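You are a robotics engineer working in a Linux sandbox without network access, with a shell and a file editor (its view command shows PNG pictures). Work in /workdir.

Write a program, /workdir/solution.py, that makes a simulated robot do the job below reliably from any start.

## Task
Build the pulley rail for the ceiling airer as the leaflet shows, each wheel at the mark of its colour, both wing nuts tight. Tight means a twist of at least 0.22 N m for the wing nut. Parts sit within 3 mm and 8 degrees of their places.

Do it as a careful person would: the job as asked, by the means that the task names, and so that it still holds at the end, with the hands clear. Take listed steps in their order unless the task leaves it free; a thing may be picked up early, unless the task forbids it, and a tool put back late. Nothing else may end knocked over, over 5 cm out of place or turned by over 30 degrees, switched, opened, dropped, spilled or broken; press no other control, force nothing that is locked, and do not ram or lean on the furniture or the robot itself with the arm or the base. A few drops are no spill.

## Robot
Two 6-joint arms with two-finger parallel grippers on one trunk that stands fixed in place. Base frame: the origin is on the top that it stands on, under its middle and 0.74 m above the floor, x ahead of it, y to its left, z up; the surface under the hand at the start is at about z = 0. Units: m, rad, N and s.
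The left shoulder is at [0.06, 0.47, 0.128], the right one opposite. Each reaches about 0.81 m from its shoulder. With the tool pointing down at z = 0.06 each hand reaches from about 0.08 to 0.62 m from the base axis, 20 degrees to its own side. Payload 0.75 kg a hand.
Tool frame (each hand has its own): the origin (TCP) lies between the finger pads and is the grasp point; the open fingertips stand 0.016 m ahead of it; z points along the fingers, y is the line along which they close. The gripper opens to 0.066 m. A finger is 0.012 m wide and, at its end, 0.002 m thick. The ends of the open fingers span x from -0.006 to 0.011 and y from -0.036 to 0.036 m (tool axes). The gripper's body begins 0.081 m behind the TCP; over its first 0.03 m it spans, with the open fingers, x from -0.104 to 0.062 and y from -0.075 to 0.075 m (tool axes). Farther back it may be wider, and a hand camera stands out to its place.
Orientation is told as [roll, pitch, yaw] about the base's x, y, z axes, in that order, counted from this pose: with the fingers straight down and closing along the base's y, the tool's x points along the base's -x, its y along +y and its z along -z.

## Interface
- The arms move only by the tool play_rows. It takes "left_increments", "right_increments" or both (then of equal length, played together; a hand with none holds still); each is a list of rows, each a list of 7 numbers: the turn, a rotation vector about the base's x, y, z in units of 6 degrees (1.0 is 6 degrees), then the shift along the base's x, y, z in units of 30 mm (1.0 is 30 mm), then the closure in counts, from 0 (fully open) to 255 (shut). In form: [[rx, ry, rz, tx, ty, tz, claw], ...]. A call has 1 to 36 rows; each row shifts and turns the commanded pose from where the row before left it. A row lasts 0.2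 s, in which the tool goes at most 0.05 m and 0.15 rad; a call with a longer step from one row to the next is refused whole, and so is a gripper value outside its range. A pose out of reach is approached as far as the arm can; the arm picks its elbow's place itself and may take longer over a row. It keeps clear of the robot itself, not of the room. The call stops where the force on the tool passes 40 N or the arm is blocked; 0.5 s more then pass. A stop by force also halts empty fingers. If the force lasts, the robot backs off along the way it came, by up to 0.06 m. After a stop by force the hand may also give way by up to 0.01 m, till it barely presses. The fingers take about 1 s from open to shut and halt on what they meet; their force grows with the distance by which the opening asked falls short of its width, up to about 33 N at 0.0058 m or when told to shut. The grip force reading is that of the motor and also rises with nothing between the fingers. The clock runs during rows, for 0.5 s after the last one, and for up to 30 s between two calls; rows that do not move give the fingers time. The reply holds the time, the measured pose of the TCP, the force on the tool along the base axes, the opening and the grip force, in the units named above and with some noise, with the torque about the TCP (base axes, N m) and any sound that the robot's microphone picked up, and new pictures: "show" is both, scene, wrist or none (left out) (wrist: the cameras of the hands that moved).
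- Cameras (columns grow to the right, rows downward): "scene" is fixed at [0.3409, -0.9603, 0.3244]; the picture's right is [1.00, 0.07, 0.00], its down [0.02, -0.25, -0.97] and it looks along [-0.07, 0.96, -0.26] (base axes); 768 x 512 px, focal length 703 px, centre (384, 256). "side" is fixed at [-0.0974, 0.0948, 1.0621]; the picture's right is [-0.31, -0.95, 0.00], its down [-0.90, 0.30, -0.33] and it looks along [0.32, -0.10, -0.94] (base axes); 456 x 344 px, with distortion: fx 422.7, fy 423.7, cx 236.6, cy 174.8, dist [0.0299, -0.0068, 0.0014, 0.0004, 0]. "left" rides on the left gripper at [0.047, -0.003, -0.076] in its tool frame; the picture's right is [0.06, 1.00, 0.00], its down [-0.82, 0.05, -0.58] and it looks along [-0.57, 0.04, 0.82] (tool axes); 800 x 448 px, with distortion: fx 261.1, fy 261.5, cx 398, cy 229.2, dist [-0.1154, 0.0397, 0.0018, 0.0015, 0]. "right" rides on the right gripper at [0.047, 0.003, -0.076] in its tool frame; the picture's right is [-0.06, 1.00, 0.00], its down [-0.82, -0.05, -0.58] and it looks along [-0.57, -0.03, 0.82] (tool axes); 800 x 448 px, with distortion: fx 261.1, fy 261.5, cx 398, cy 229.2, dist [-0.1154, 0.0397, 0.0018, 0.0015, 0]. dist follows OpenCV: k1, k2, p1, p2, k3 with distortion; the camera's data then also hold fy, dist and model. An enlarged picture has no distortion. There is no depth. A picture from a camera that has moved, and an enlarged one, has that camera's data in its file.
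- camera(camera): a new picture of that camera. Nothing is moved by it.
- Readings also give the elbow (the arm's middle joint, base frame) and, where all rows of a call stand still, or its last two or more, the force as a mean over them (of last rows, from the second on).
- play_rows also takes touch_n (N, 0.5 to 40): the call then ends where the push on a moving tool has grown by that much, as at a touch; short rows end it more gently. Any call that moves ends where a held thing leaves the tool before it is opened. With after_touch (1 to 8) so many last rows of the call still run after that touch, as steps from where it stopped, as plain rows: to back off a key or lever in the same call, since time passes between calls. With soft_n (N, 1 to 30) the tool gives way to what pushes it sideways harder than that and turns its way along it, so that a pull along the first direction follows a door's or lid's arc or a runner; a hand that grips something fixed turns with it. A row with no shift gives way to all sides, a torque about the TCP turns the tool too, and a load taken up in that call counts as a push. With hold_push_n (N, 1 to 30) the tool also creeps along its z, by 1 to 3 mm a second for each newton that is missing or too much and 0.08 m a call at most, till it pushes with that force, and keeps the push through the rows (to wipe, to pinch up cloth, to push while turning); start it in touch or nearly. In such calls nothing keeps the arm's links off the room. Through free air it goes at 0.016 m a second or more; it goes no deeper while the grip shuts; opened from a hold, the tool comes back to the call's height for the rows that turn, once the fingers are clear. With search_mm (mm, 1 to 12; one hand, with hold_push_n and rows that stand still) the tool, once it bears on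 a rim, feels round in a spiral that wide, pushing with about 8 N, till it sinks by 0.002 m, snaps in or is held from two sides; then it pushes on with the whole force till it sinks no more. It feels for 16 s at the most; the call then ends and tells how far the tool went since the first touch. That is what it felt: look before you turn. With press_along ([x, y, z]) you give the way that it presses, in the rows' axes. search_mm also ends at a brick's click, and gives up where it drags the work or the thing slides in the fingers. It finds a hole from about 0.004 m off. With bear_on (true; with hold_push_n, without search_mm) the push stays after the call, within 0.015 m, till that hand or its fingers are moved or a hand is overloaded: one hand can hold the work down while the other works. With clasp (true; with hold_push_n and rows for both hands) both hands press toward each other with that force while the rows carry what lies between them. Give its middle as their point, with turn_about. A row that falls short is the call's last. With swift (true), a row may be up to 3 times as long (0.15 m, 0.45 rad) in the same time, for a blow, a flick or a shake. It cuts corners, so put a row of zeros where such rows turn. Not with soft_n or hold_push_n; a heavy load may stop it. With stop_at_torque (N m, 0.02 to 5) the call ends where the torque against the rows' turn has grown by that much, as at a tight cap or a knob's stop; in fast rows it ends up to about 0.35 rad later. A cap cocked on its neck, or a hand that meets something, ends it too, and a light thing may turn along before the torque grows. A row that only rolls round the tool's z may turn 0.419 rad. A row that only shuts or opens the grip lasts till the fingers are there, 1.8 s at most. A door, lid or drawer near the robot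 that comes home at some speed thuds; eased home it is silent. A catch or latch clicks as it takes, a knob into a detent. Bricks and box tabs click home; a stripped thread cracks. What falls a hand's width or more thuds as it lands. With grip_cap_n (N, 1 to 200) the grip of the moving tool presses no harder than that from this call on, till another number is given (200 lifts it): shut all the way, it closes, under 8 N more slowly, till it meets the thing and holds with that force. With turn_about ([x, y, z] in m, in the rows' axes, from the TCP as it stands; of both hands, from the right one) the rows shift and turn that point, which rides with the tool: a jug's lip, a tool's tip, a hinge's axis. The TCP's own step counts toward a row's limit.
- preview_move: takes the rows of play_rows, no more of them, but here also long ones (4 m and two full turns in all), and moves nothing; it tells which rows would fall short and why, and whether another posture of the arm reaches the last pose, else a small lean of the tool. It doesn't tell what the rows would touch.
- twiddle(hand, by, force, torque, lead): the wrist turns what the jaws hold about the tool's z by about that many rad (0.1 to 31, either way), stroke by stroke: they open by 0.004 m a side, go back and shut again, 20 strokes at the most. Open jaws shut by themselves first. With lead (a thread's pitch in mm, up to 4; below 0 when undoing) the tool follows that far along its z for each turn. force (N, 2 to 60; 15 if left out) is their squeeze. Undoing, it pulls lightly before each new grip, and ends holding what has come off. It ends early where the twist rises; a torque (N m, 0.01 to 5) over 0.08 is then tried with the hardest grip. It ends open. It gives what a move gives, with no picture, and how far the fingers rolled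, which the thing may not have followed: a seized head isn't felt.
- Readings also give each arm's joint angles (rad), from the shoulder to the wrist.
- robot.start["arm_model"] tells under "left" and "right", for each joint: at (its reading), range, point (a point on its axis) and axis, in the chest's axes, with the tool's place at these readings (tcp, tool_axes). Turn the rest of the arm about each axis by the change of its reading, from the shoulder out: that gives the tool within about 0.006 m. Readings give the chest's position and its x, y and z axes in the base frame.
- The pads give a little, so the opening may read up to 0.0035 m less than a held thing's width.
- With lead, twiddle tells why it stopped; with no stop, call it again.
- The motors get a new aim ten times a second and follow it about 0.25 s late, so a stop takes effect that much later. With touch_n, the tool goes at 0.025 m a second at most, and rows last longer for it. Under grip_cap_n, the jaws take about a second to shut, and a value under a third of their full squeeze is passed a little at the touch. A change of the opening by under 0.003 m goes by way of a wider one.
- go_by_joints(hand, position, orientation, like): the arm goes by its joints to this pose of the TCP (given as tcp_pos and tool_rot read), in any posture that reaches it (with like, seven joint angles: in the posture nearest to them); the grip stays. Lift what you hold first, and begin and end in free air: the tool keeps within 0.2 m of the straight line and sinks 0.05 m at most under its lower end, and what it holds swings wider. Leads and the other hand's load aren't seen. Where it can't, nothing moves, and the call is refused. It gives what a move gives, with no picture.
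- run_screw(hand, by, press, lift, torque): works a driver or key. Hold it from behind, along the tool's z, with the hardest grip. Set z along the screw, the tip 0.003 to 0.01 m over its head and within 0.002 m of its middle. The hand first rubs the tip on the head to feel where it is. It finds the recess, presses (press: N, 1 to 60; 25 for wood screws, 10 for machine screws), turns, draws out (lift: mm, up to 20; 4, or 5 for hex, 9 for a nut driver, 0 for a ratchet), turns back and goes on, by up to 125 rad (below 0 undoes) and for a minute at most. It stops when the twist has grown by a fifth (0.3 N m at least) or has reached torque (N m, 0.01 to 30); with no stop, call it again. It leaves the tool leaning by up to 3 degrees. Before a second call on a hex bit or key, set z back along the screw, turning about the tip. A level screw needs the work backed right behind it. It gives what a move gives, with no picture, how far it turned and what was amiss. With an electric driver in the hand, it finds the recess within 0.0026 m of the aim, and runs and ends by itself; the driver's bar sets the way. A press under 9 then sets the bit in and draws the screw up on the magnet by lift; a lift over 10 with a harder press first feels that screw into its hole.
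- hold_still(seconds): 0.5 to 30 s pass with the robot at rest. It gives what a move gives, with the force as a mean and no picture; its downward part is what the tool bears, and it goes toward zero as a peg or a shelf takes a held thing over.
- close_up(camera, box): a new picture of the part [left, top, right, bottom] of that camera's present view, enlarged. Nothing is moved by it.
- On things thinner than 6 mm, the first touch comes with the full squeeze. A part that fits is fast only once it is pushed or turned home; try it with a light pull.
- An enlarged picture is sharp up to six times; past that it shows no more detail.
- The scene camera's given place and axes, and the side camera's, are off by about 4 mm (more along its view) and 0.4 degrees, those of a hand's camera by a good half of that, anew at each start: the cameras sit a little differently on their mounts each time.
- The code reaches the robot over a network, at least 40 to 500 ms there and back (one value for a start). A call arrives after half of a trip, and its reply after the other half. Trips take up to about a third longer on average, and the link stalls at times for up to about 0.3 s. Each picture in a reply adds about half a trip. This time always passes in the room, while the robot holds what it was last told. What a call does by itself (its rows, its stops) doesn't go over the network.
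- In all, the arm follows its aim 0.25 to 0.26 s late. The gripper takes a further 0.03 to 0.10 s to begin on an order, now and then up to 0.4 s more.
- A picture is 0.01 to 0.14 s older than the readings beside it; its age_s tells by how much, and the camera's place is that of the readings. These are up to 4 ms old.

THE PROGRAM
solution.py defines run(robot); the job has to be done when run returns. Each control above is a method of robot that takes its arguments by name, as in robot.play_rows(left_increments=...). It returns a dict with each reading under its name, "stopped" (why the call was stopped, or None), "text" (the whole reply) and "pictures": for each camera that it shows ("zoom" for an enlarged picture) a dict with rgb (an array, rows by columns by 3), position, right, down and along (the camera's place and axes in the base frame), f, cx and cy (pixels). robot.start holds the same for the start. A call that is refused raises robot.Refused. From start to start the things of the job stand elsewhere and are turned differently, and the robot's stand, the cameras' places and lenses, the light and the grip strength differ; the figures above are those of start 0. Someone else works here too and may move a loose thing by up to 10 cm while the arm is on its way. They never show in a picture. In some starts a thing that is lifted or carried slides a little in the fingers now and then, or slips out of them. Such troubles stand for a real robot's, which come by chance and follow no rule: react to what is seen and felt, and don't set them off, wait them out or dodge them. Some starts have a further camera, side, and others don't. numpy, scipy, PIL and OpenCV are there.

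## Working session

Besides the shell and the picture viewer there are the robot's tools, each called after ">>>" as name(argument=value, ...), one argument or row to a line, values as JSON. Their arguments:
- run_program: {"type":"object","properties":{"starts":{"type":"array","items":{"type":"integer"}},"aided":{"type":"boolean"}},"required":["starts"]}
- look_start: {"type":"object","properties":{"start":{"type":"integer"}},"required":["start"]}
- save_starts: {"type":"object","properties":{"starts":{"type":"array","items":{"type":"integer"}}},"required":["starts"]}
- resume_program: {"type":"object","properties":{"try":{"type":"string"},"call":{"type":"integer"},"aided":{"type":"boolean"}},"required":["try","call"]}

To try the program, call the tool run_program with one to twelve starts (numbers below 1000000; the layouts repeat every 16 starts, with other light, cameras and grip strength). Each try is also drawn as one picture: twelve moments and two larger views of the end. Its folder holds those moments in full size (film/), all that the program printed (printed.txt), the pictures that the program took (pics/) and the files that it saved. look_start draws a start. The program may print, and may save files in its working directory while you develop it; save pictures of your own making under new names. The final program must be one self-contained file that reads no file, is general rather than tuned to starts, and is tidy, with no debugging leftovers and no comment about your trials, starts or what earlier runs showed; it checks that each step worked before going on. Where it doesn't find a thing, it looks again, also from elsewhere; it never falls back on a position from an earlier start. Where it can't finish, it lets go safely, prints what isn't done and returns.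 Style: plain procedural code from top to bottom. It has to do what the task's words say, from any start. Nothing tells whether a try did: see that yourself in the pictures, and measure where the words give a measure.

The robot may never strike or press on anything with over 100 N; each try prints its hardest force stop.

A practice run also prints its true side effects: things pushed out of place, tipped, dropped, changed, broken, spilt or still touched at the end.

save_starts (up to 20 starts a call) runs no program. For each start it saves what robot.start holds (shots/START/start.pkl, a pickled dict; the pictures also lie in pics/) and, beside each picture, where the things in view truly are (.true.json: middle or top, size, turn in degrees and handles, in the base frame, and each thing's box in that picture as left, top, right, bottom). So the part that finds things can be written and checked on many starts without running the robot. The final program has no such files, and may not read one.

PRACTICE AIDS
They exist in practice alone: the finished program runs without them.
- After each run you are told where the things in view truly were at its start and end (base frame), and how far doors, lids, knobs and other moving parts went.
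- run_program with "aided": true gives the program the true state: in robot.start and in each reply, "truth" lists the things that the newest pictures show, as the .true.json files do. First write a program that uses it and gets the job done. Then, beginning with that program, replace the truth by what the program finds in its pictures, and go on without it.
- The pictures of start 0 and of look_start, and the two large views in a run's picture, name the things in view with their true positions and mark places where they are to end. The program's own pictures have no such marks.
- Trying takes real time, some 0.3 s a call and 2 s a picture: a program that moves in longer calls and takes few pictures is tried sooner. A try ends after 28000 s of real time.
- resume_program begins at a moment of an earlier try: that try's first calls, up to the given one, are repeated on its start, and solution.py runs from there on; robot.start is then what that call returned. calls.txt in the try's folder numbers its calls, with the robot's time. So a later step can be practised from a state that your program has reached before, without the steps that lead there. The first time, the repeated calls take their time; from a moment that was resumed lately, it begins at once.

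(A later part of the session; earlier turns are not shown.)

```bash
cd /workdir && wc -l src/*.py && cat src/a_head.py src/b_geom.py src/c_arm.py
```

```text
   71 src/a_head.py
   77 src/b_geom.py
   78 src/c_arm.py
  152 src/d_fit.py
  113 src/e_shapes.py
  175 src/f_move.py
   93 src/g_calib.py
  115 src/h_see.py
  150 src/i_world.py
  221 src/j_plan.py
  195 src/k_look.py
  190 src/l_steps.py
   95 src/m_nuts.py
  124 src/z_run.py
 1849 total
"""Builds the pulley rail of the ceiling airer."""
import re
from contextlib import suppress
from functools import partial
from itertools import permutations

import cv2
import numpy as np
from scipy.optimize import nnls
from scipy.spatial.transform import Rotation

cv2.setNumThreads(1)

# The rail's own frame: x along it, the marks on the -y side, origin on the table amid the axles.
RAIL_TOP, STUD_TOP, AXLE_TOP, PIN_TOP, BUSH_TOP = 0.005, 0.0406, 0.030, 0.0217, 0.0229
STUDS = [(-0.145, 0.0), (0.145, 0.0)]
AXLES = [(-0.096, 0.0), (-0.032, 0.0), (0.032, 0.0), (0.096, 0.0)]
PINS = [(-0.064, 0.022), (0.0, 0.022), (0.064, 0.022)]
PLATE_THICK, PLATE_HOLE = 0.004, 0.0047
PARTS = {
    'spacer': dict(radius=0.00997, height=0.018, bore=0.0044, chamfer=0.0008),
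    'roller': dict(radius=0.00674, height=0.017, bore=0.00275, chamfer=0.0008),
    'bush': dict(radius=0.00696, height=0.0179, bore=0.00426),
    'wheel': dict(radius=0.022, height=0.014, bore=0.0073, chamfer=0.0008),
    'washer': dict(radius=0.012, height=0.004, bore=0.00435, chamfer=0.00055),
    'nut': dict(radius=0.0195, height=0.020, bore=0.00454),
    'plate': dict(radius=0.026, height=0.004, bore=0.0047),
}
HUB_RADIUS, HUB_HEIGHT = 0.0083, 0.0103
WING = np.array([(6.56, 10.3), (11.05, 19.0), (16.75, 20.0), (18.3, 18.45), (19.45, 13.2), (8.8, 0)]) / 1000
FAINT_EDGE = 0.12
UPPER_ARM, ARM_BEND, FOREARM, HAND = 0.30594, 0.1974, 0.300, 0.1998
TURN_UNIT, SHIFT_UNIT, FULL_GAP = np.radians(6), 0.03, 0.066
# For each joint: how far friction lets it trail, how far before its goal it is stopped for the last approach (rad),
# and how stiff it is (N m per rad).
FRICTION = np.array([0.006, 0.012, 0.007, 0.003, 0.005, 0.005])
SHORT_OF = np.array([0.006, 0, 0, 0, 0, 0.012])
STIFFNESS = np.array([45, 220, 170, 70, 40, 10])
# A fingertip in the tool's frame, y counted from its pad: near corner, outer corner, a point up its back,
# far corner, a point up its far edge.
FINGER = np.array([[8.6, 0, 14.4], [8.6, 1.6, 14.4], [11.04, 7.43, 1.66], [-0.9, -0.25, 13.4],
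                   [-16.6, 4.16, -31.8]]) / 1000
PLATE_REST, PLATE_SEAT, WASHER_SEAT, NUT_SEAT = 0.012, 0.023, 0.027, 0.031
COLOURS = ('red', 'yellow', 'green', 'blue')
# How a thing shows from above, as mean and spread: width, length (mm, less what a slanting view adds),
# fill of its box, brightness, redness, yellowness.
LOOKS = {
    'red': ((48, 3), (47, 4), (0.79, 0.06), (-0.3, 0.3), (0.58, 0.25), (-0.09, 0.1)),
    'yellow': ((48, 3), (47, 4), (0.79, 0.06), (-0.05, 0.3), (-0.02, 0.08), (0.58, 0.28)),
    'green': ((48, 3), (47, 4), (0.79, 0.06), (-0.3, 0.3), (-0.62, 0.22), (0.27, 0.18)),
    'blue': ((48, 3), (47, 4), (0.79, 0.06), (-0.15, 0.3), (-0.35, 0.16), (-0.52, 0.2)),
    'bush': ((22, 3), (22, 5), (0.75, 0.07), (-0.5, 0.4), (0.11, 0.1), (0.5, 0.22)),
    'roller': ((13.5, 2.5), (11, 6), (0.77, 0.1), (0.15, 0.3), (-0.09, 0.04), (-0.11, 0.05)),
    'spacer': ((21, 2), (22, 4), (0.8, 0.05), (-0.82, 0.2), (-0.09, 0.04), (-0.13, 0.04)),
    'nut': ((19, 4.5), (32, 7), (0.6, 0.07), (-0.35, 0.2), (-0.08, 0.04), (-0.1, 0.04)),
    'washer': ((27, 3.5), (21, 5), (0.77, 0.07), (-0.2, 0.25), (0.34, 0.11), (0.12, 0.07)),
}
MAP_CORNER, MAP_CELL, MAP_SIZE = np.array([-0.1, -0.8]), 0.005, (180, 300)
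PAD = np.array([0.0035, 0, 0.009])
GRIP_HEIGHT = {'spacer': 0.012, 'roller': 0.0115, 'bush': 0.012, 'wheel': 0.0085, 'washer': 0.0058, 'nut': 0.0072,
               'plate': 0.0035}
GRIP_WIDTH = {'spacer': 0.020, 'roller': 0.0135, 'bush': 0.014, 'wheel': 0.044, 'washer': 0.024, 'nut': 0.0166,
              'plate': 0.052}
TILTS = (0, 0.17, 0.33, 0.46, 0.6, 0.75, -0.17, -0.33)
TRAVEL_HEIGHT, PEG_HEIGHT = 0.085, 0.014
# The twist asked for is counted beyond the wrist's friction, with a margin over the 0.22 N m that the task names.
ROLL_END, NUT_CLEAR, TIGHT_TWIST = 2.7, 0.052, 0.33


class Setback(Exception):
    """A step that did not work."""

# ---------------------------------------------------------------- poses and cameras

def pose(turn=(0, 0, 0), shift=(0, 0, 0)):
    T = np.eye(4)
    T[:3, :3] = Rotation.from_rotvec(np.asarray(turn, float)).as_matrix()
    T[:3, 3] = shift
    return T


def inv(T):
    out = np.eye(4)
    out[:3, :3] = T[:3, :3].T
    out[:3, 3] = -T[:3, :3].T @ T[:3, 3]
    return out


def apply(T, points):
    return np.asarray(points, float) @ T[:3, :3].T + T[:3, 3]


def rotvec(T):
    return Rotation.from_matrix(T[:3, :3]).as_rotvec()


def step_between(A, B):
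    """Turn and shift, in A's axes, that lead from pose A to pose B."""
    D = inv(A) @ B
    return np.r_[rotvec(D), D[:3, 3]]


def stepped(T, x):
    return T @ pose(x[:3], x[3:6])


def wrap(angle, period=2 * np.pi):
    return (angle + period / 2) % period - period / 2


def yaw_of(T):
    return np.arctan2(T[1, 0], T[0, 0])


def camera_pose(pic):
    u, _, v = np.linalg.svd(np.array([pic['right'], pic['down'], pic['along']], float).T)
    T = pose(shift=pic['position'])
    T[:3, :3] = u @ v
    return T


def distort(pic, x, y):
    k1, k2, p1, p2, k3 = pic['dist']
    r = x * x + y * y
    s = 1 + r * (k1 + r * (k2 + r * k3))
    return x * s + 2 * p1 * x * y + p2 * (r + 2 * x * x), y * s + p1 * (r + 2 * y * y) + 2 * p2 * x * y


def project(pic, points):
    """Pixel places of points given in the camera's axes."""
    z = np.maximum(points[..., 2], 1e-3)
    x, y = np.clip(points[..., 0] / z, -4, 4), np.clip(points[..., 1] / z, -4, 4)
    if 'dist' in pic:
        x, y = distort(pic, x, y)
    return np.stack([pic['f'] * x + pic['cx'] - 0.5, pic.get('fy', pic['f']) * y + pic['cy'] - 0.5], -1)


def rays(pic, pixels):
    """Directions, in the camera's axes, that pixels look along."""
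    pixels = np.asarray(pixels, float)
    xd = (pixels[..., 0] + 0.5 - pic['cx']) / pic['f']
    yd = (pixels[..., 1] + 0.5 - pic['cy']) / pic.get('fy', pic['f'])
    x, y = xd, yd
    if 'dist' in pic:
        for _ in range(25):
            u, v = distort(pic, x, y)
            x, y = x + 0.6 * (xd - u), y + 0.6 * (yd - v)
    return np.stack([x, y, np.ones_like(x)], -1)

# ---------------------------------------------------------------- the arms' geometry
# Joint angles are counted alike for both arms: waist, shoulder, elbow, forearm roll, wrist, tool roll.

def tool_pose(reading, hand):
    T = pose(shift=reading[hand + '_tcp_pos'])
    T[:3, :3] = Rotation.from_euler('xyz', reading[hand + '_tool_rot']).as_matrix() @ np.diag([-1.0, 1.0, -1.0])
    return T


def about(axis, angle):
    c, s = np.cos(angle), np.sin(angle)
    i, j = (axis + 1) % 3, (axis + 2) % 3
    T = np.eye(4)
    T[i, i], T[i, j], T[j, i], T[j, j] = c, -s, s, c
    return T


def hand_pose(place, yaw, tilt=0.0):
    """The tool pointing down at a place; a tilt above 0 points it ahead, the way the camera looks."""
    T = about(2, yaw) @ about(1, np.pi - tilt)
    T[:3, 3] = place
    return T


def forward(arm, q):
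    T = about(2, q[0]) @ about(1, q[1])
    elbow = arm['shoulder'] + T[:3, :3] @ (UPPER_ARM * np.array([np.sin(ARM_BEND), 0, np.cos(ARM_BEND)]))
    T = T @ about(1, q[2])
    wrist = elbow + FOREARM * T[:3, 2]
    T = T @ about(2, q[3]) @ about(1, q[4]) @ about(2, q[5])
    T[:3, 3] = wrist + HAND * T[:3, 2]
    return T


def joints(arm, T):
    """The joint angles, elbow up, that bring the tool to a pose or as near as they can."""
    w = T[:3, 3] - HAND * T[:3, 2] - arm['shoulder']
    waist, lean = np.arctan2(w[1], w[0]), np.arctan2(np.hypot(w[0], w[1]), w[2])
    d = min(np.linalg.norm(w), UPPER_ARM + FOREARM - 1e-6)
    upper = lean - np.arccos((UPPER_ARM ** 2 + d * d - FOREARM ** 2) / (2 * UPPER_ARM * d))
    fore = lean + np.arccos((FOREARM ** 2 + d * d - UPPER_ARM ** 2) / (2 * FOREARM * d))
    M = (about(2, waist) @ about(1, fore))[:3, :3].T @ T[:3, :3]
    return np.array([waist, upper - ARM_BEND, fore - upper + ARM_BEND, np.arctan2(M[1, 2], M[0, 2]),
                     np.arccos(np.clip(M[2, 2], -1, 1)), np.arctan2(M[2, 1], -M[2, 0])])


# An arm's errors: six joint offsets, the shift of its base, the turn and the shift of its camera on the tool.

def true_tool(arm, read, errors=None):
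    errors = arm['errors'] if errors is None else errors
    return pose(shift=errors[6:9]) @ forward(arm, joints(arm, read) + errors[:6])


def as_read(arm, T):
    """What the readings show when the tool truly stands at T."""
    return forward(arm, joints(arm, pose(shift=-arm['errors'][6:9]) @ T) - arm['errors'][:6])


def true_mount(arm, errors=None):
    errors = arm['errors'] if errors is None else errors
    return pose(errors[9:12], errors[12:15]) @ arm['mount']


def true_camera(arm, pic, errors=None):
    return true_tool(arm, pic['read'], errors) @ true_mount(arm, errors)


def where(arm):
    return true_tool(arm, arm['read'])


def make_arm(start, hand):
    read = tool_pose(start, hand)
    return dict(hand=hand, side=1 if hand == 'left' else -1, read=read, aim=read, sag=np.zeros(6), claw=0.0,
                gap=start[hand + '_finger_gap'], errors=np.zeros(15), holds=None, unsure=False,
                shoulder=np.add(start['chest position'], start['arm_model'][hand]['point'][1]),
                lens=start['pictures'][hand], mount=inv(read) @ camera_pose(start['pictures'][hand]))
```

```bash
cd /workdir && cat src/d_fit.py src/e_shapes.py src/f_move.py
```

```text
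# ---------------------------------------------------------------- fitting outlines to pictures
# An outline is an array of edge samples: point (3), direction of the edge (3), weight.

def line(a, b, n, weight=1.0):
    a, b = np.array(a, float), np.array(b, float)
    along = (np.arange(n)[:, None] + 0.5) / n
    return np.c_[a + (b - a) * along, np.tile((b - a) / np.linalg.norm(b - a), (n, 1)), np.full(n, weight)]


def arc(centre, radius, n, middle=0.0, half=np.pi, weight=1.0):
    a = middle + half * (2 * (np.arange(n) + 0.5) / n - 1)
    c, s, zero = np.cos(a), np.sin(a), np.zeros(n)
    return np.c_[np.add(centre, radius * np.c_[c, s, zero]), -s, c, zero, zero + weight]


def flanks(x, y, radius, z0, z1, eye, n, weight=1.0):
    """The two straight silhouette lines of an upright cylinder."""
    toward = np.arctan2(eye[1] - y, eye[0] - x)
    half = np.arccos(radius / max(np.hypot(eye[0] - x, eye[1] - y), radius))
    feet = [(x + radius * np.cos(a), y + radius * np.sin(a)) for a in (toward - half, toward + half)]
    return np.vstack([line((*foot, z0), (*foot, z1), n, weight) for foot in feet])


def unhidden(samples, eye, cylinders):
    """The samples that no upright cylinder (x, y, radius, z0, z1) hides from the eye."""
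    keep = np.ones(len(samples), bool)
    d = eye - samples[:, :3]
    flat = np.maximum((d[:, :2] ** 2).sum(1), 1e-12)
    for x, y, radius, z0, z1 in cylinders:
        t0, t1 = (np.clip((z - samples[:, 2]) / np.maximum(d[:, 2], 1e-6), 0, 1) for z in (z0, z1))
        q = samples[:, :2] - (x, y)
        t = np.clip(-(q * d[:, :2]).sum(1) / flat, t0, t1)
        keep &= (t1 <= t0 + 1e-4) | (np.linalg.norm(q + t[:, None] * d[:, :2], axis=1) > radius)
    return samples[keep]


def softened(pic):
    """Brightness and two colour differences, on a scale where grain is about even."""
    if 'soft' not in pic:
        root = np.sqrt(pic['rgb'].astype(np.float32) + 4)
        mix = np.array([[1 / 3, 1 / 3, 1 / 3], [0.9, 0, -0.9], [-0.5, 1, -0.5]], np.float32)
        pic['soft'] = cv2.GaussianBlur(cv2.transform(root, mix), (0, 0), 0.7 if 'dist' in pic else 1.0)
    return pic['soft']


def in_picture(pic, T, samples, blind):
    """The samples that are in sight, with their pixel places and edge normals."""
    points = apply(T, samples[:, :3])
    uv = project(pic, points)
    rows, cols = pic['rgb'].shape[:2]
    ok = (points[:, 2] > 0.02) & (uv.min(1) > 3) & (uv[:, 0] < cols - 4) & (uv[:, 1] < rows - 4)
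    if blind is not None:
        ok[ok] = ~blind[uv[ok, 1].round().astype(int), uv[ok, 0].round().astype(int)]
    samples, uv = samples[ok], uv[ok]
    t = project(pic, apply(T, samples[:, :3] + 1e-5 * samples[:, 3:6])) - uv
    t /= np.linalg.norm(t, axis=1)[:, None] + 1e-12
    return samples, uv, np.c_[-t[:, 1], t[:, 0]]


def nearest_edges(pic, uv, normals, reach):
    """For each sample, how far along its normal the likeliest edge lies, and that edge's strength."""
    s = np.arange(-np.ceil(reach) - 1, np.ceil(reach) + 1.01, 0.5)
    profile = 0
    for aside in (-1.5, 0, 1.5):
        q = (uv + aside * normals[:, ::-1] * (1, -1))[:, None] + s[None, :, None] * normals[:, None]
        q = q.astype(np.float32)
        profile = profile + cv2.remap(softened(pic), q[..., 0], q[..., 1], cv2.INTER_LINEAR,
                                      borderMode=cv2.BORDER_REPLICATE) / 3
    slope = np.linalg.norm(profile[:, 2:] - profile[:, :-2], axis=2)
    left, mid, right = slope[:, :-2], slope[:, 1:-1], slope[:, 2:]
    s = s[2:-2]
    merit = ((mid >= left) & (mid > right)) * mid ** 0.7 * np.exp(-0.5 * (s / (0.8 * reach)) ** 2)
    i, k = np.arange(len(uv)), merit.argmax(1)
    a, b, c = left[i, k], mid[i, k], right[i, k]
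    offset = s[k] + np.clip(0.25 * (a - c) / np.minimum(a - 2 * b + c, -1e-9), -0.5, 0.5)
    return offset, np.where(merit[i, k] > 0, b, 0.0)


def refine(pic, outline, T, prior, sigma, reaches, blind=None):
    """Pulls a pose (thing in camera) onto the picture's edges.

    Returns the pose, the share of the outline that lies on edges, and the fit's information matrix."""
    information, share = np.zeros((6, 6)), 0.0
    spring = np.diag(1 / np.asarray(sigma, float) ** 2)
    for reach in reaches:
        samples, uv, normals = in_picture(pic, T, outline(inv(T)[:3, 3]), blind)
        if len(samples) < 12:
            return T, 0.0, np.zeros((6, 6))
        offset, strength = nearest_edges(pic, uv, normals, reach)
        J = np.stack([((project(pic, apply(stepped(T, d), samples[:, :3])) - uv) * normals).sum(1) * 1e6
                      for d in np.eye(6) * 1e-6], 1)
        trust = samples[:, 6] * strength ** 2 / (strength ** 2 + FAINT_EDGE ** 2)
        scale = max(reach / 3, 0.6)
        x = np.zeros(6)
        for _ in range(4):
            w = trust / (1 + ((offset - J @ x) / scale) ** 2) / (2 * scale) ** 2
            information = J.T @ (w[:, None] * J)
            x = np.linalg.solve(information + spring, J.T @ (w * offset) - spring @ step_between(prior, T))
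        T = stepped(T, x)
        share = (trust * np.exp(-0.5 * ((offset - J @ x) / 0.9) ** 2)).sum() / samples[:, 6].sum()
    return T, share, information


def edge_maps(pic, shrink):
    """Edge strength in eight directions, on a coarser grid."""
    if ('maps', shrink) not in pic:
        small = cv2.resize(softened(pic), None, fx=1 / shrink, fy=1 / shrink, interpolation=cv2.INTER_AREA)
        gx, gy = (cv2.Sobel(small, cv2.CV_32F, a, b) / 8 for a, b in ((1, 0), (0, 1)))
        xx, xy, yy = (gx * gx).sum(2), (gx * gy).sum(2), (gy * gy).sum(2)
        strength = np.sqrt(xx + yy)
        strength /= strength + 0.25
        angle = np.arctan2(2 * xy, xx - yy)
        maps = [strength * np.maximum(np.cos(angle - k * np.pi / 4), 0) ** 2 for k in range(8)]
        pic['maps', shrink] = [cv2.GaussianBlur(m.astype(np.float32), (0, 0), 0.7) for m in maps]
    return pic['maps', shrink]


def best_shifts(pic, outline, guesses, span, blind=None, keep=3):
    """Slides each guessed pose up to span (m) across the view and returns the best matches."""
    found = []
    for T in guesses:
        samples, uv, normals = in_picture(pic, T, outline(inv(T)[:3, 3]), blind)
        if len(samples) < 12:
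            continue
        middle = apply(T, samples[:, :3]).mean(0)
        shrink = 1 if pic['f'] / middle[2] < 3000 else 2 if pic['f'] / middle[2] < 9000 else 3
        n = int(span * pic['f'] / middle[2] / shrink) + 2
        maps = [cv2.copyMakeBorder(m, n, n + 1, n, n + 1, cv2.BORDER_CONSTANT) for m in edge_maps(pic, shrink)]
        bins = np.round(np.arctan2(normals[:, 1], normals[:, 0]) / (np.pi / 8)).astype(int) % 8
        cells = np.round((uv + 0.5) / shrink - 0.5).astype(int)
        score = np.zeros((2 * n + 1, 2 * n + 1), np.float32)
        for (u, v), k, w in zip(cells, bins, samples[:, 6].astype(np.float32)):
            score += w * maps[k][v:v + 2 * n + 1, u:u + 2 * n + 1]
        v, u = np.unravel_index(score.argmax(), score.shape)
        moved = rays(pic, project(pic, middle) + shrink * np.array([u - n, v - n])) * middle[2]
        found.append((score.max() / samples[:, 6].sum(), pose(shift=moved - middle) @ T))
    return [T for _, T in sorted(found, key=lambda item: -item[0])[:keep]]


def locate(pic, outline, guess, sigma, span, depth, blind=None, turns=((0, 0, 0),), reaches=(5, 4, 3, 2, 2)):
    """Finds a thing within span (m) across and depth (m) along the line of sight from a guess."""
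    sight = guess[:3, 3] / np.linalg.norm(guess[:3, 3])
    count = int(np.ceil(depth / (0.025 * np.linalg.norm(guess[:3, 3]))))
    guesses = [pose(shift=sight * d) @ guess @ pose(turn)
               for d in np.linspace(-depth, depth, 2 * count + 1) for turn in turns]
    best = (guess, 0.0, np.zeros((6, 6)))
    for T in best_shifts(pic, outline, guesses, span, blind):
        fit = refine(pic, outline, T, guess, sigma, reaches, blind)
        if fit[1] > best[1]:
            best = fit
    return best

# ---------------------------------------------------------------- what the parts look like
# Each outline is given in the part's own frame: origin under its middle, z up.

def round_outline(kind, eye):
    """Edges of a spacer, roller, washer, bush or wheel as seen from the eye."""
    part = PARTS[kind]
    R, H, bore = part['radius'], part['height'], part['bore']
    near = np.arctan2(eye[1], eye[0])
    far = near + np.pi
    if kind == 'bush':
        return np.vstack([
            arc((0, 0, H - 0.001), R, 20, far, 1.0), arc((0, 0, 0.0004), 0.01093, 28, near, 1.5),
            flanks(0, 0, R, 0.008, H - 0.001, eye, 5, 0.6), arc((0, 0, H - 0.001), R, 12, near, 1.2, 0.6),
            arc((0, 0, H), R - 0.001, 24, weight=0.3), arc((0, 0, H), bore, 32, weight=0.6),
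            arc((0, 0, 0.002), R, 12, near, 1.2, 0.6)])
    edges = [arc((0, 0, H - 0.0004), R, 26, far, 1.45), arc((0, 0, 0.0004), R, 24, near, 1.25),
             arc((0, 0, H - 0.0002), R - 0.0002, 16, near, 1.2, 0.3),
             arc((0, 0, H - part['chamfer']), bore, 24, weight=0.5),
             arc((0, 0, H), bore + part['chamfer'], 24, weight=0.4)]
    if kind == 'wheel':
        edges += [arc((0, 0, H), 0.019, 16, near, 1.45, 0.5), arc((0, 0, H), 0.013, 16, far, 1.45, 0.5)]
    elif kind != 'washer':
        edges += [flanks(0, 0, R, 0.001, H - 0.001, eye, 8)]
    return np.vstack(edges)


def nut_outline(eye):
    """The rims of a wing nut's hub and the silhouettes of its wings, which stand along x."""
    def flat(points):
        return (100 * (points[:, :2] - eye[:2]) / (eye[2] - points[:, 2:3])).astype(np.float32)
    top, wings = (0, 0, HUB_HEIGHT), []
    hub = np.vstack([arc(top, HUB_RADIUS - 0.00033, 48), arc(top, PARTS['nut']['bore'], 32),
                     arc((0, 0, 0.0004), HUB_RADIUS, 16, np.arctan2(eye[1], eye[0]), 1.25, 0.5)])
    for s in (1, -1):
        corners = np.array([(s * x, y, z) for x, z in WING for y in (-0.0015, 0.0015)])
        rim = corners[cv2.convexHull(flat(corners), returnPoints=False)[:, 0]]
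        hub = hub[[cv2.pointPolygonTest(flat(rim), point.tolist(), True) < -0.3 for point in flat(hub)]]
        wings += [line(a, b, 1 + int(np.linalg.norm(b - a) / 0.0018), 0.8) for a, b in zip(rim, np.roll(rim, -1, 0))]
    wings = np.vstack(wings)
    wings = wings[(np.abs(wings[:, 0]) > HUB_RADIUS + 0.0005) | (wings[:, 2] > HUB_HEIGHT + 0.001)]
    return np.vstack([hub, unhidden(wings, eye, [(0, 0, HUB_RADIUS - 0.0003, 0, HUB_HEIGHT - 0.0003)])])


def slab_outline(length, sides, z, eye, counts):
    """The four upper edges of a flat bar; an edge whose side face shows is a less sure one."""
    edges = []
    for s, y in zip((-1, 1), sides):
        edges.append(line((0.002 - length / 2, y, z), (length / 2 - 0.002, y, z), counts[0],
                          0.4 if s * eye[1] > s * y else 1.0))
        edges.append(line((s * length / 2, sides[0] + 0.002, z), (s * length / 2, sides[1] - 0.002, z), counts[1],
                          0.4 if s * eye[0] > length / 2 else 1.0))
    return edges


def rail_outline(eye, fitted=()):
    """Edges of the rail with the parts (kind, x, y, z) that sit on it."""
    edges = slab_outline(0.3596, (-0.02775, 0.0315), RAIL_TOP, eye, (90, 16))
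    edges += [arc((s * 0.169, 0, RAIL_TOP), 0.0037, 14) for s in (1, -1)]
    for x, _ in AXLES:
        edges += [line((x - 0.009, y, RAIL_TOP), (x + 0.009, y, RAIL_TOP), 8) for y in (-0.02495, -0.0152)]
        edges += [line((x + s, -0.023, RAIL_TOP), (x + s, -0.017, RAIL_TOP), 5) for s in (-0.011, 0.011)]
    solids = []
    for places, radius, top in ((STUDS, 0.00393, 0.0375), (AXLES, 0.00395, 0.0287), (PINS, 0.00246, 0.0196)):
        for x, y in places:
            near = np.arctan2(eye[1] - y, eye[0] - x)
            edges += [flanks(x, y, radius, RAIL_TOP + 0.001, top - 0.001, eye, 8, 0.8),
                      arc((x, y, top), radius, 8, near + np.pi, 1.2, 0.7),
                      arc((x, y, RAIL_TOP), radius, 8, near, 1.2, 0.8)]
            solids.append((x, y, radius - 0.0002, RAIL_TOP + 0.0002, top - 0.0002))
    for kind, x, y, z in fitted:
        part = PARTS[kind]
        edges.append(round_outline(kind, eye - (x, y, z))[::2] + (x, y, z, 0, 0, 0, 0))
        solids.append((x, y, part['radius'] - 0.0012, z + 0.001, z + part['height'] - 0.0012))
        if kind == 'bush':
            solids.append((x, y, 0.0105, z, z + 0.002))
    return unhidden(np.vstack(edges), eye, solids)


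def stud_outline(eye):
    """The end of a stud that stands out over a washer; origin on the table under it."""
    return np.vstack([arc((0, 0, STUD_TOP), 0.00305, 32), flanks(0, 0, 0.00393, NUT_SEAT + 0.0005, 0.0375, eye, 10)])


def plate_outline(eye, seated=False):
    edges = slab_outline(0.32, (-0.026, 0.026), PLATE_THICK, eye, (80, 16))
    edges += [arc((x, 0, PLATE_THICK), PLATE_HOLE, 16) for x, _ in (AXLES if seated else AXLES + STUDS)]
    return unhidden(np.vstack(edges), eye, [(x, y, 0.0036, PLATE_THICK, 0.007) for x, y in AXLES if seated])


def finger_outline(gap):
    """The edges of both fingertips, in the tool's frame."""
    edges = []
    for s in (1, -1):
        near, outer, knuckle, far, root = (FINGER + (0, gap / 2, 0)) * (1, s, 1)
        edges += [line(near, far, 8), line(outer, knuckle, 24), line(far, root, 24), line(near, outer, 2)]
    return np.vstack(edges)


def behind_fingers(arm, pic, margin=3):
    """The pixels that the gripper hides."""
    blind = np.zeros(pic['rgb'].shape[:2], np.uint8)
    near, outer, knuckle, far, root = FINGER
    knuckle, root = outer + 2.9 * (knuckle - outer), far + 1.7 * (root - far)
    rim = np.array([root + (0, 0.13, 0), root, far, near, outer, knuckle, knuckle + (0, 0.15, 0)])
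    for s in (1, -1):
        corners = (rim + (0, pic['gap'] / 2, 0)) * (1, s, 1)
        points = np.vstack([np.linspace(a, b, 12) for a, b in zip(corners, corners[1:])])
        cv2.fillPoly(blind, [project(pic, apply(inv(true_mount(arm)), points)).round().astype(np.int32)], 1)
    if pic.get('load') is not None:
        points = apply(inv(true_mount(arm)), pic['load'])
        cv2.fillConvexPoly(blind, cv2.convexHull(project(pic, points[points[:, 2] > 0.015]).astype(np.int32)), 1)
    return cv2.dilate(blind, np.ones((2 * margin + 1,) * 2, np.uint8)) > 0

# ---------------------------------------------------------------- moving
# 'aim' is the commanded pose, 'sag' how far the joints' commands lie from their readings, friction aside.

def take_readings(job, reply):
    for hand, arm in job['arms'].items():
        arm['read'], arm['gap'] = tool_pose(reply, hand), reply[hand + '_finger_gap']


def aim_after_stop(arm, before, after, why):
    if 'measured' in why:
        return arm['read']
    shift, turn = (after - before)[:3, 3], rotvec(after @ inv(before))
    aim = after.copy()
    if turn @ turn > 1e-6:
        aim[:3, :3] = (pose(turn * (turn @ rotvec(arm['read'] @ inv(after))) / (turn @ turn)) @ after)[:3, :3]
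    if shift @ shift > 1e-10:
        aim[:3, 3] += shift * (shift @ (arm['read'] - after)[:3, 3]) / (shift @ shift)
    return aim


def rows_of(chain, claw):
    return [np.r_[rotvec(b @ inv(a)) / TURN_UNIT, (b - a)[:3, 3] / SHIFT_UNIT, claw].tolist()
            for a, b in zip(chain, chain[1:])]


def play(job, arm, aims, **options):
    """Commands one pose a row, and returns the last reply."""
    for first in range(0, len(aims), 36):
        chain = [arm['aim']] + aims[first:first + 36]
        rows = rows_of(chain, arm['claw'])
        reply = job['robot'].play_rows(**{arm['hand'] + '_increments': rows}, **options)
        take_readings(job, reply)
        arm['aim'] = chain[-1]
        if reply['stopped']:
            row = re.search(r'row (\d+)', reply['stopped'])
            k = min(int(row.group(1)), len(rows)) if row else len(rows)
            arm['aim'] = aim_after_stop(arm, chain[k - 1], chain[k], reply['stopped'])
            arm['unsure'] = True
            break
    if arm['holds'] and not grips(arm, arm['holds']['kind']):
        raise Setback('the %s slipped out of the fingers' % release(arm)['kind'])
    return reply


def grips(arm, kind):
    return abs(arm['gap'] - GRIP_WIDTH[family(kind)] + 0.001) < 0.0035


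def release(arm):
    """Notes that the hand is empty again, and returns what it held."""
    held, arm['holds'] = arm['holds'], None
    if held['kind'] == 'plate':
        arm['sag'] = held['sag']
    return held


def between(arm, A, B, step=0.04, least=1):
    """Poses on a straight line from A to B, turning the way that the joints allow."""
    qa, qb = joints(arm, A), joints(arm, B)
    n = max(least, int(np.ceil(np.linalg.norm((B - A)[:3, 3]) / step)))
    while True:
        poses = [forward(arm, qa + (qb - qa) * k / n) for k in range(1, n)] + [B]
        for k, T in enumerate(poses[:-1], 1):
            T[:3, 3] = (A + (B - A) * k / n)[:3, 3]
        if all(np.linalg.norm(rotvec(b @ inv(a))) < 0.14 for a, b in zip([A] + poses, poses)):
            return poses
        n += 1 + n // 8


def aim_for(arm, T, offset=0.0):
    return forward(arm, joints(arm, as_read(arm, T)) + arm['sag'] + offset)


def route(arm, aims, step=0.04):
    return [T for a, b in zip([arm['aim']] + aims, aims) for T in between(arm, a, b, step)]


def move(job, arm, poses, rest=0, **options):
    aims = route(arm, [aim_for(arm, T) for T in poses])
    return play(job, arm, aims + aims[-1:] * rest, **options)


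def raised(T, height):
    return pose(shift=(0, 0, height)) @ T


def arrive(job, arm, poses):
    """Follows poses so that at the last one every joint comes from the side that it keeps while the tool goes down."""
    sides = np.where(joints(arm, raised(poses[-1], -0.02)) > joints(arm, poses[-1]), 1, -1)
    sides[:2] = -sides[3], 1
    wound, end = (aim_for(arm, poses[-1], sides * (k * FRICTION - SHORT_OF)) for k in (-2.5, 1))
    aims = route(arm, [aim_for(arm, T) for T in poses[:-1]] + [wound])
    if play(job, arm, aims + [wound] * 2 + between(arm, wound, end, least=5) + [end])['stopped']:
        raise Setback('the %s arm was stopped on its way' % arm['hand'])
    arm['sides'], arm['sag'] = sides, joints(arm, end) - joints(arm, arm['read']) - sides * FRICTION


def off_goal(T, goal, hold, lever):
    """How far a tool at T leaves a part from its goal; height and lean count little, yaw as at the end of a lever."""
    return np.r_[(goal - T @ hold)[:3, 3] * (1, 1, 0.2), rotvec(goal @ inv(T @ hold)) * (0.03, 0.03, lever)]


def lower(job, arm, hold, goal, lever=0.01, step=0.004, **options):
    """Brings a part's place in the tool down to a goal, no joint turning back; tells whether it met something."""
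    start, change = joints(arm, arm['read']), np.zeros(6)
    for _ in range(3):
        probes = start + arm['sides'] * (change + np.vstack([np.zeros(6), np.eye(6) * 1e-5]))
        misses = np.stack([off_goal(true_tool(arm, forward(arm, q)), goal, hold, lever) for q in probes], 1)
        J = (misses[:, :1] - misses[:, 1:]) * 1e5
        change = nnls(J, misses[:, 0] + J @ change)[0]
    end = forward(arm, joints(arm, arm['aim']) + arm['sides'] * change)
    aims = between(arm, arm['aim'], end, step, 3)
    return bool(play(job, arm, aims + [end], **options)['stopped'])


def settle(job, arm, hold, goal, tolerance, lever=0.01):
    """Comes down in short steps until a part's place in the tool is right over a goal, and near it."""
    for attempt in range(4):
        if attempt:
            arrive(job, arm, [raised(goal, 0.014) @ inv(hold)])
        for height in (0.007, 0.0035, 0.002, 0.001):
            if lower(job, arm, hold, raised(goal, height), lever, touch_n=8):
                job['trace'].append('touched')  #D
                rise(job, arm, 0.02)
                break
            miss = off_goal(where(arm), goal, hold, lever)
            size, lean = np.linalg.norm(miss[[0, 1, 5]]), np.linalg.norm(miss[3:5]) / 0.03
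            job['trace'].append('%.1f/%.0f/%.1f' % (size * 1e3, -miss[2] * 5e3, np.degrees(lean)))  #D
            if lean > 0.025 or miss[2] > 0.0002:
                break
            if height < 0.005 and size < tolerance * (1 + 0.3 * attempt):
                return True
        job['trace'].append('|')  #D
    return False


def poised(arm, height):
    """The joints' commands at which the arm bears on nothing and is just about to move up (or down) by a height."""
    q = joints(arm, arm['read'])
    return q + arm['sag'] + FRICTION * np.tanh((joints(arm, raised(arm['read'], height)) - q) / 0.004)


def rise(job, arm, height, step=0.01):
    """Goes straight up, or down for a height below 0."""
    start = forward(arm, poised(arm, 0.02 * np.sign(height)))
    play(job, arm, between(arm, arm['aim'], start) + between(arm, start, raised(start, height), step))
    if arm['unsure'] and height > 0:
        rebase(job, arm, arm['aim'])


def rock(job, arm, force, sway):
    """Presses straight down with a force while the wrist sways in a spiral, out to an angle and back."""
    q = joints(arm, arm['read'])
    levers = np.array([(forward(arm, q + d) - forward(arm, q))[2, 3] for d in np.eye(6) * 1e-5]) * 1e5
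    pressed = q + arm['sag'] - FRICTION * np.tanh(levers / 0.1) - force * levers / STIFFNESS
    aims = [forward(arm, pressed + sway * np.sin(k * np.pi / 20) * np.array([0, 0, 0, np.cos(k), np.sin(k), 0]))
            for k in range(21 if sway else 1)]
    play(job, arm, between(arm, arm['aim'], aims[0], least=2) + aims)


def set_gap(job, arm, gap, **options):
    arm['claw'] = float(np.clip(255 * (1 - gap / FULL_GAP), 0, 255))
    return play(job, arm, [arm['aim']], **options)


def rebase(job, arm, T):
    """Goes to a pose by the joints, so that the commanded pose is known exactly; if that is refused, it stays."""
    angles = Rotation.from_matrix(T[:3, :3] @ np.diag([-1.0, 1.0, -1.0])).as_euler('xyz')
    try:
        reply = job['robot'].go_by_joints(hand=arm['hand'], position=T[:3, 3].tolist(), orientation=angles.tolist())
    except job['robot'].Refused:
        return
    take_readings(job, reply)
    arm['aim'], arm['unsure'] = T, False
```

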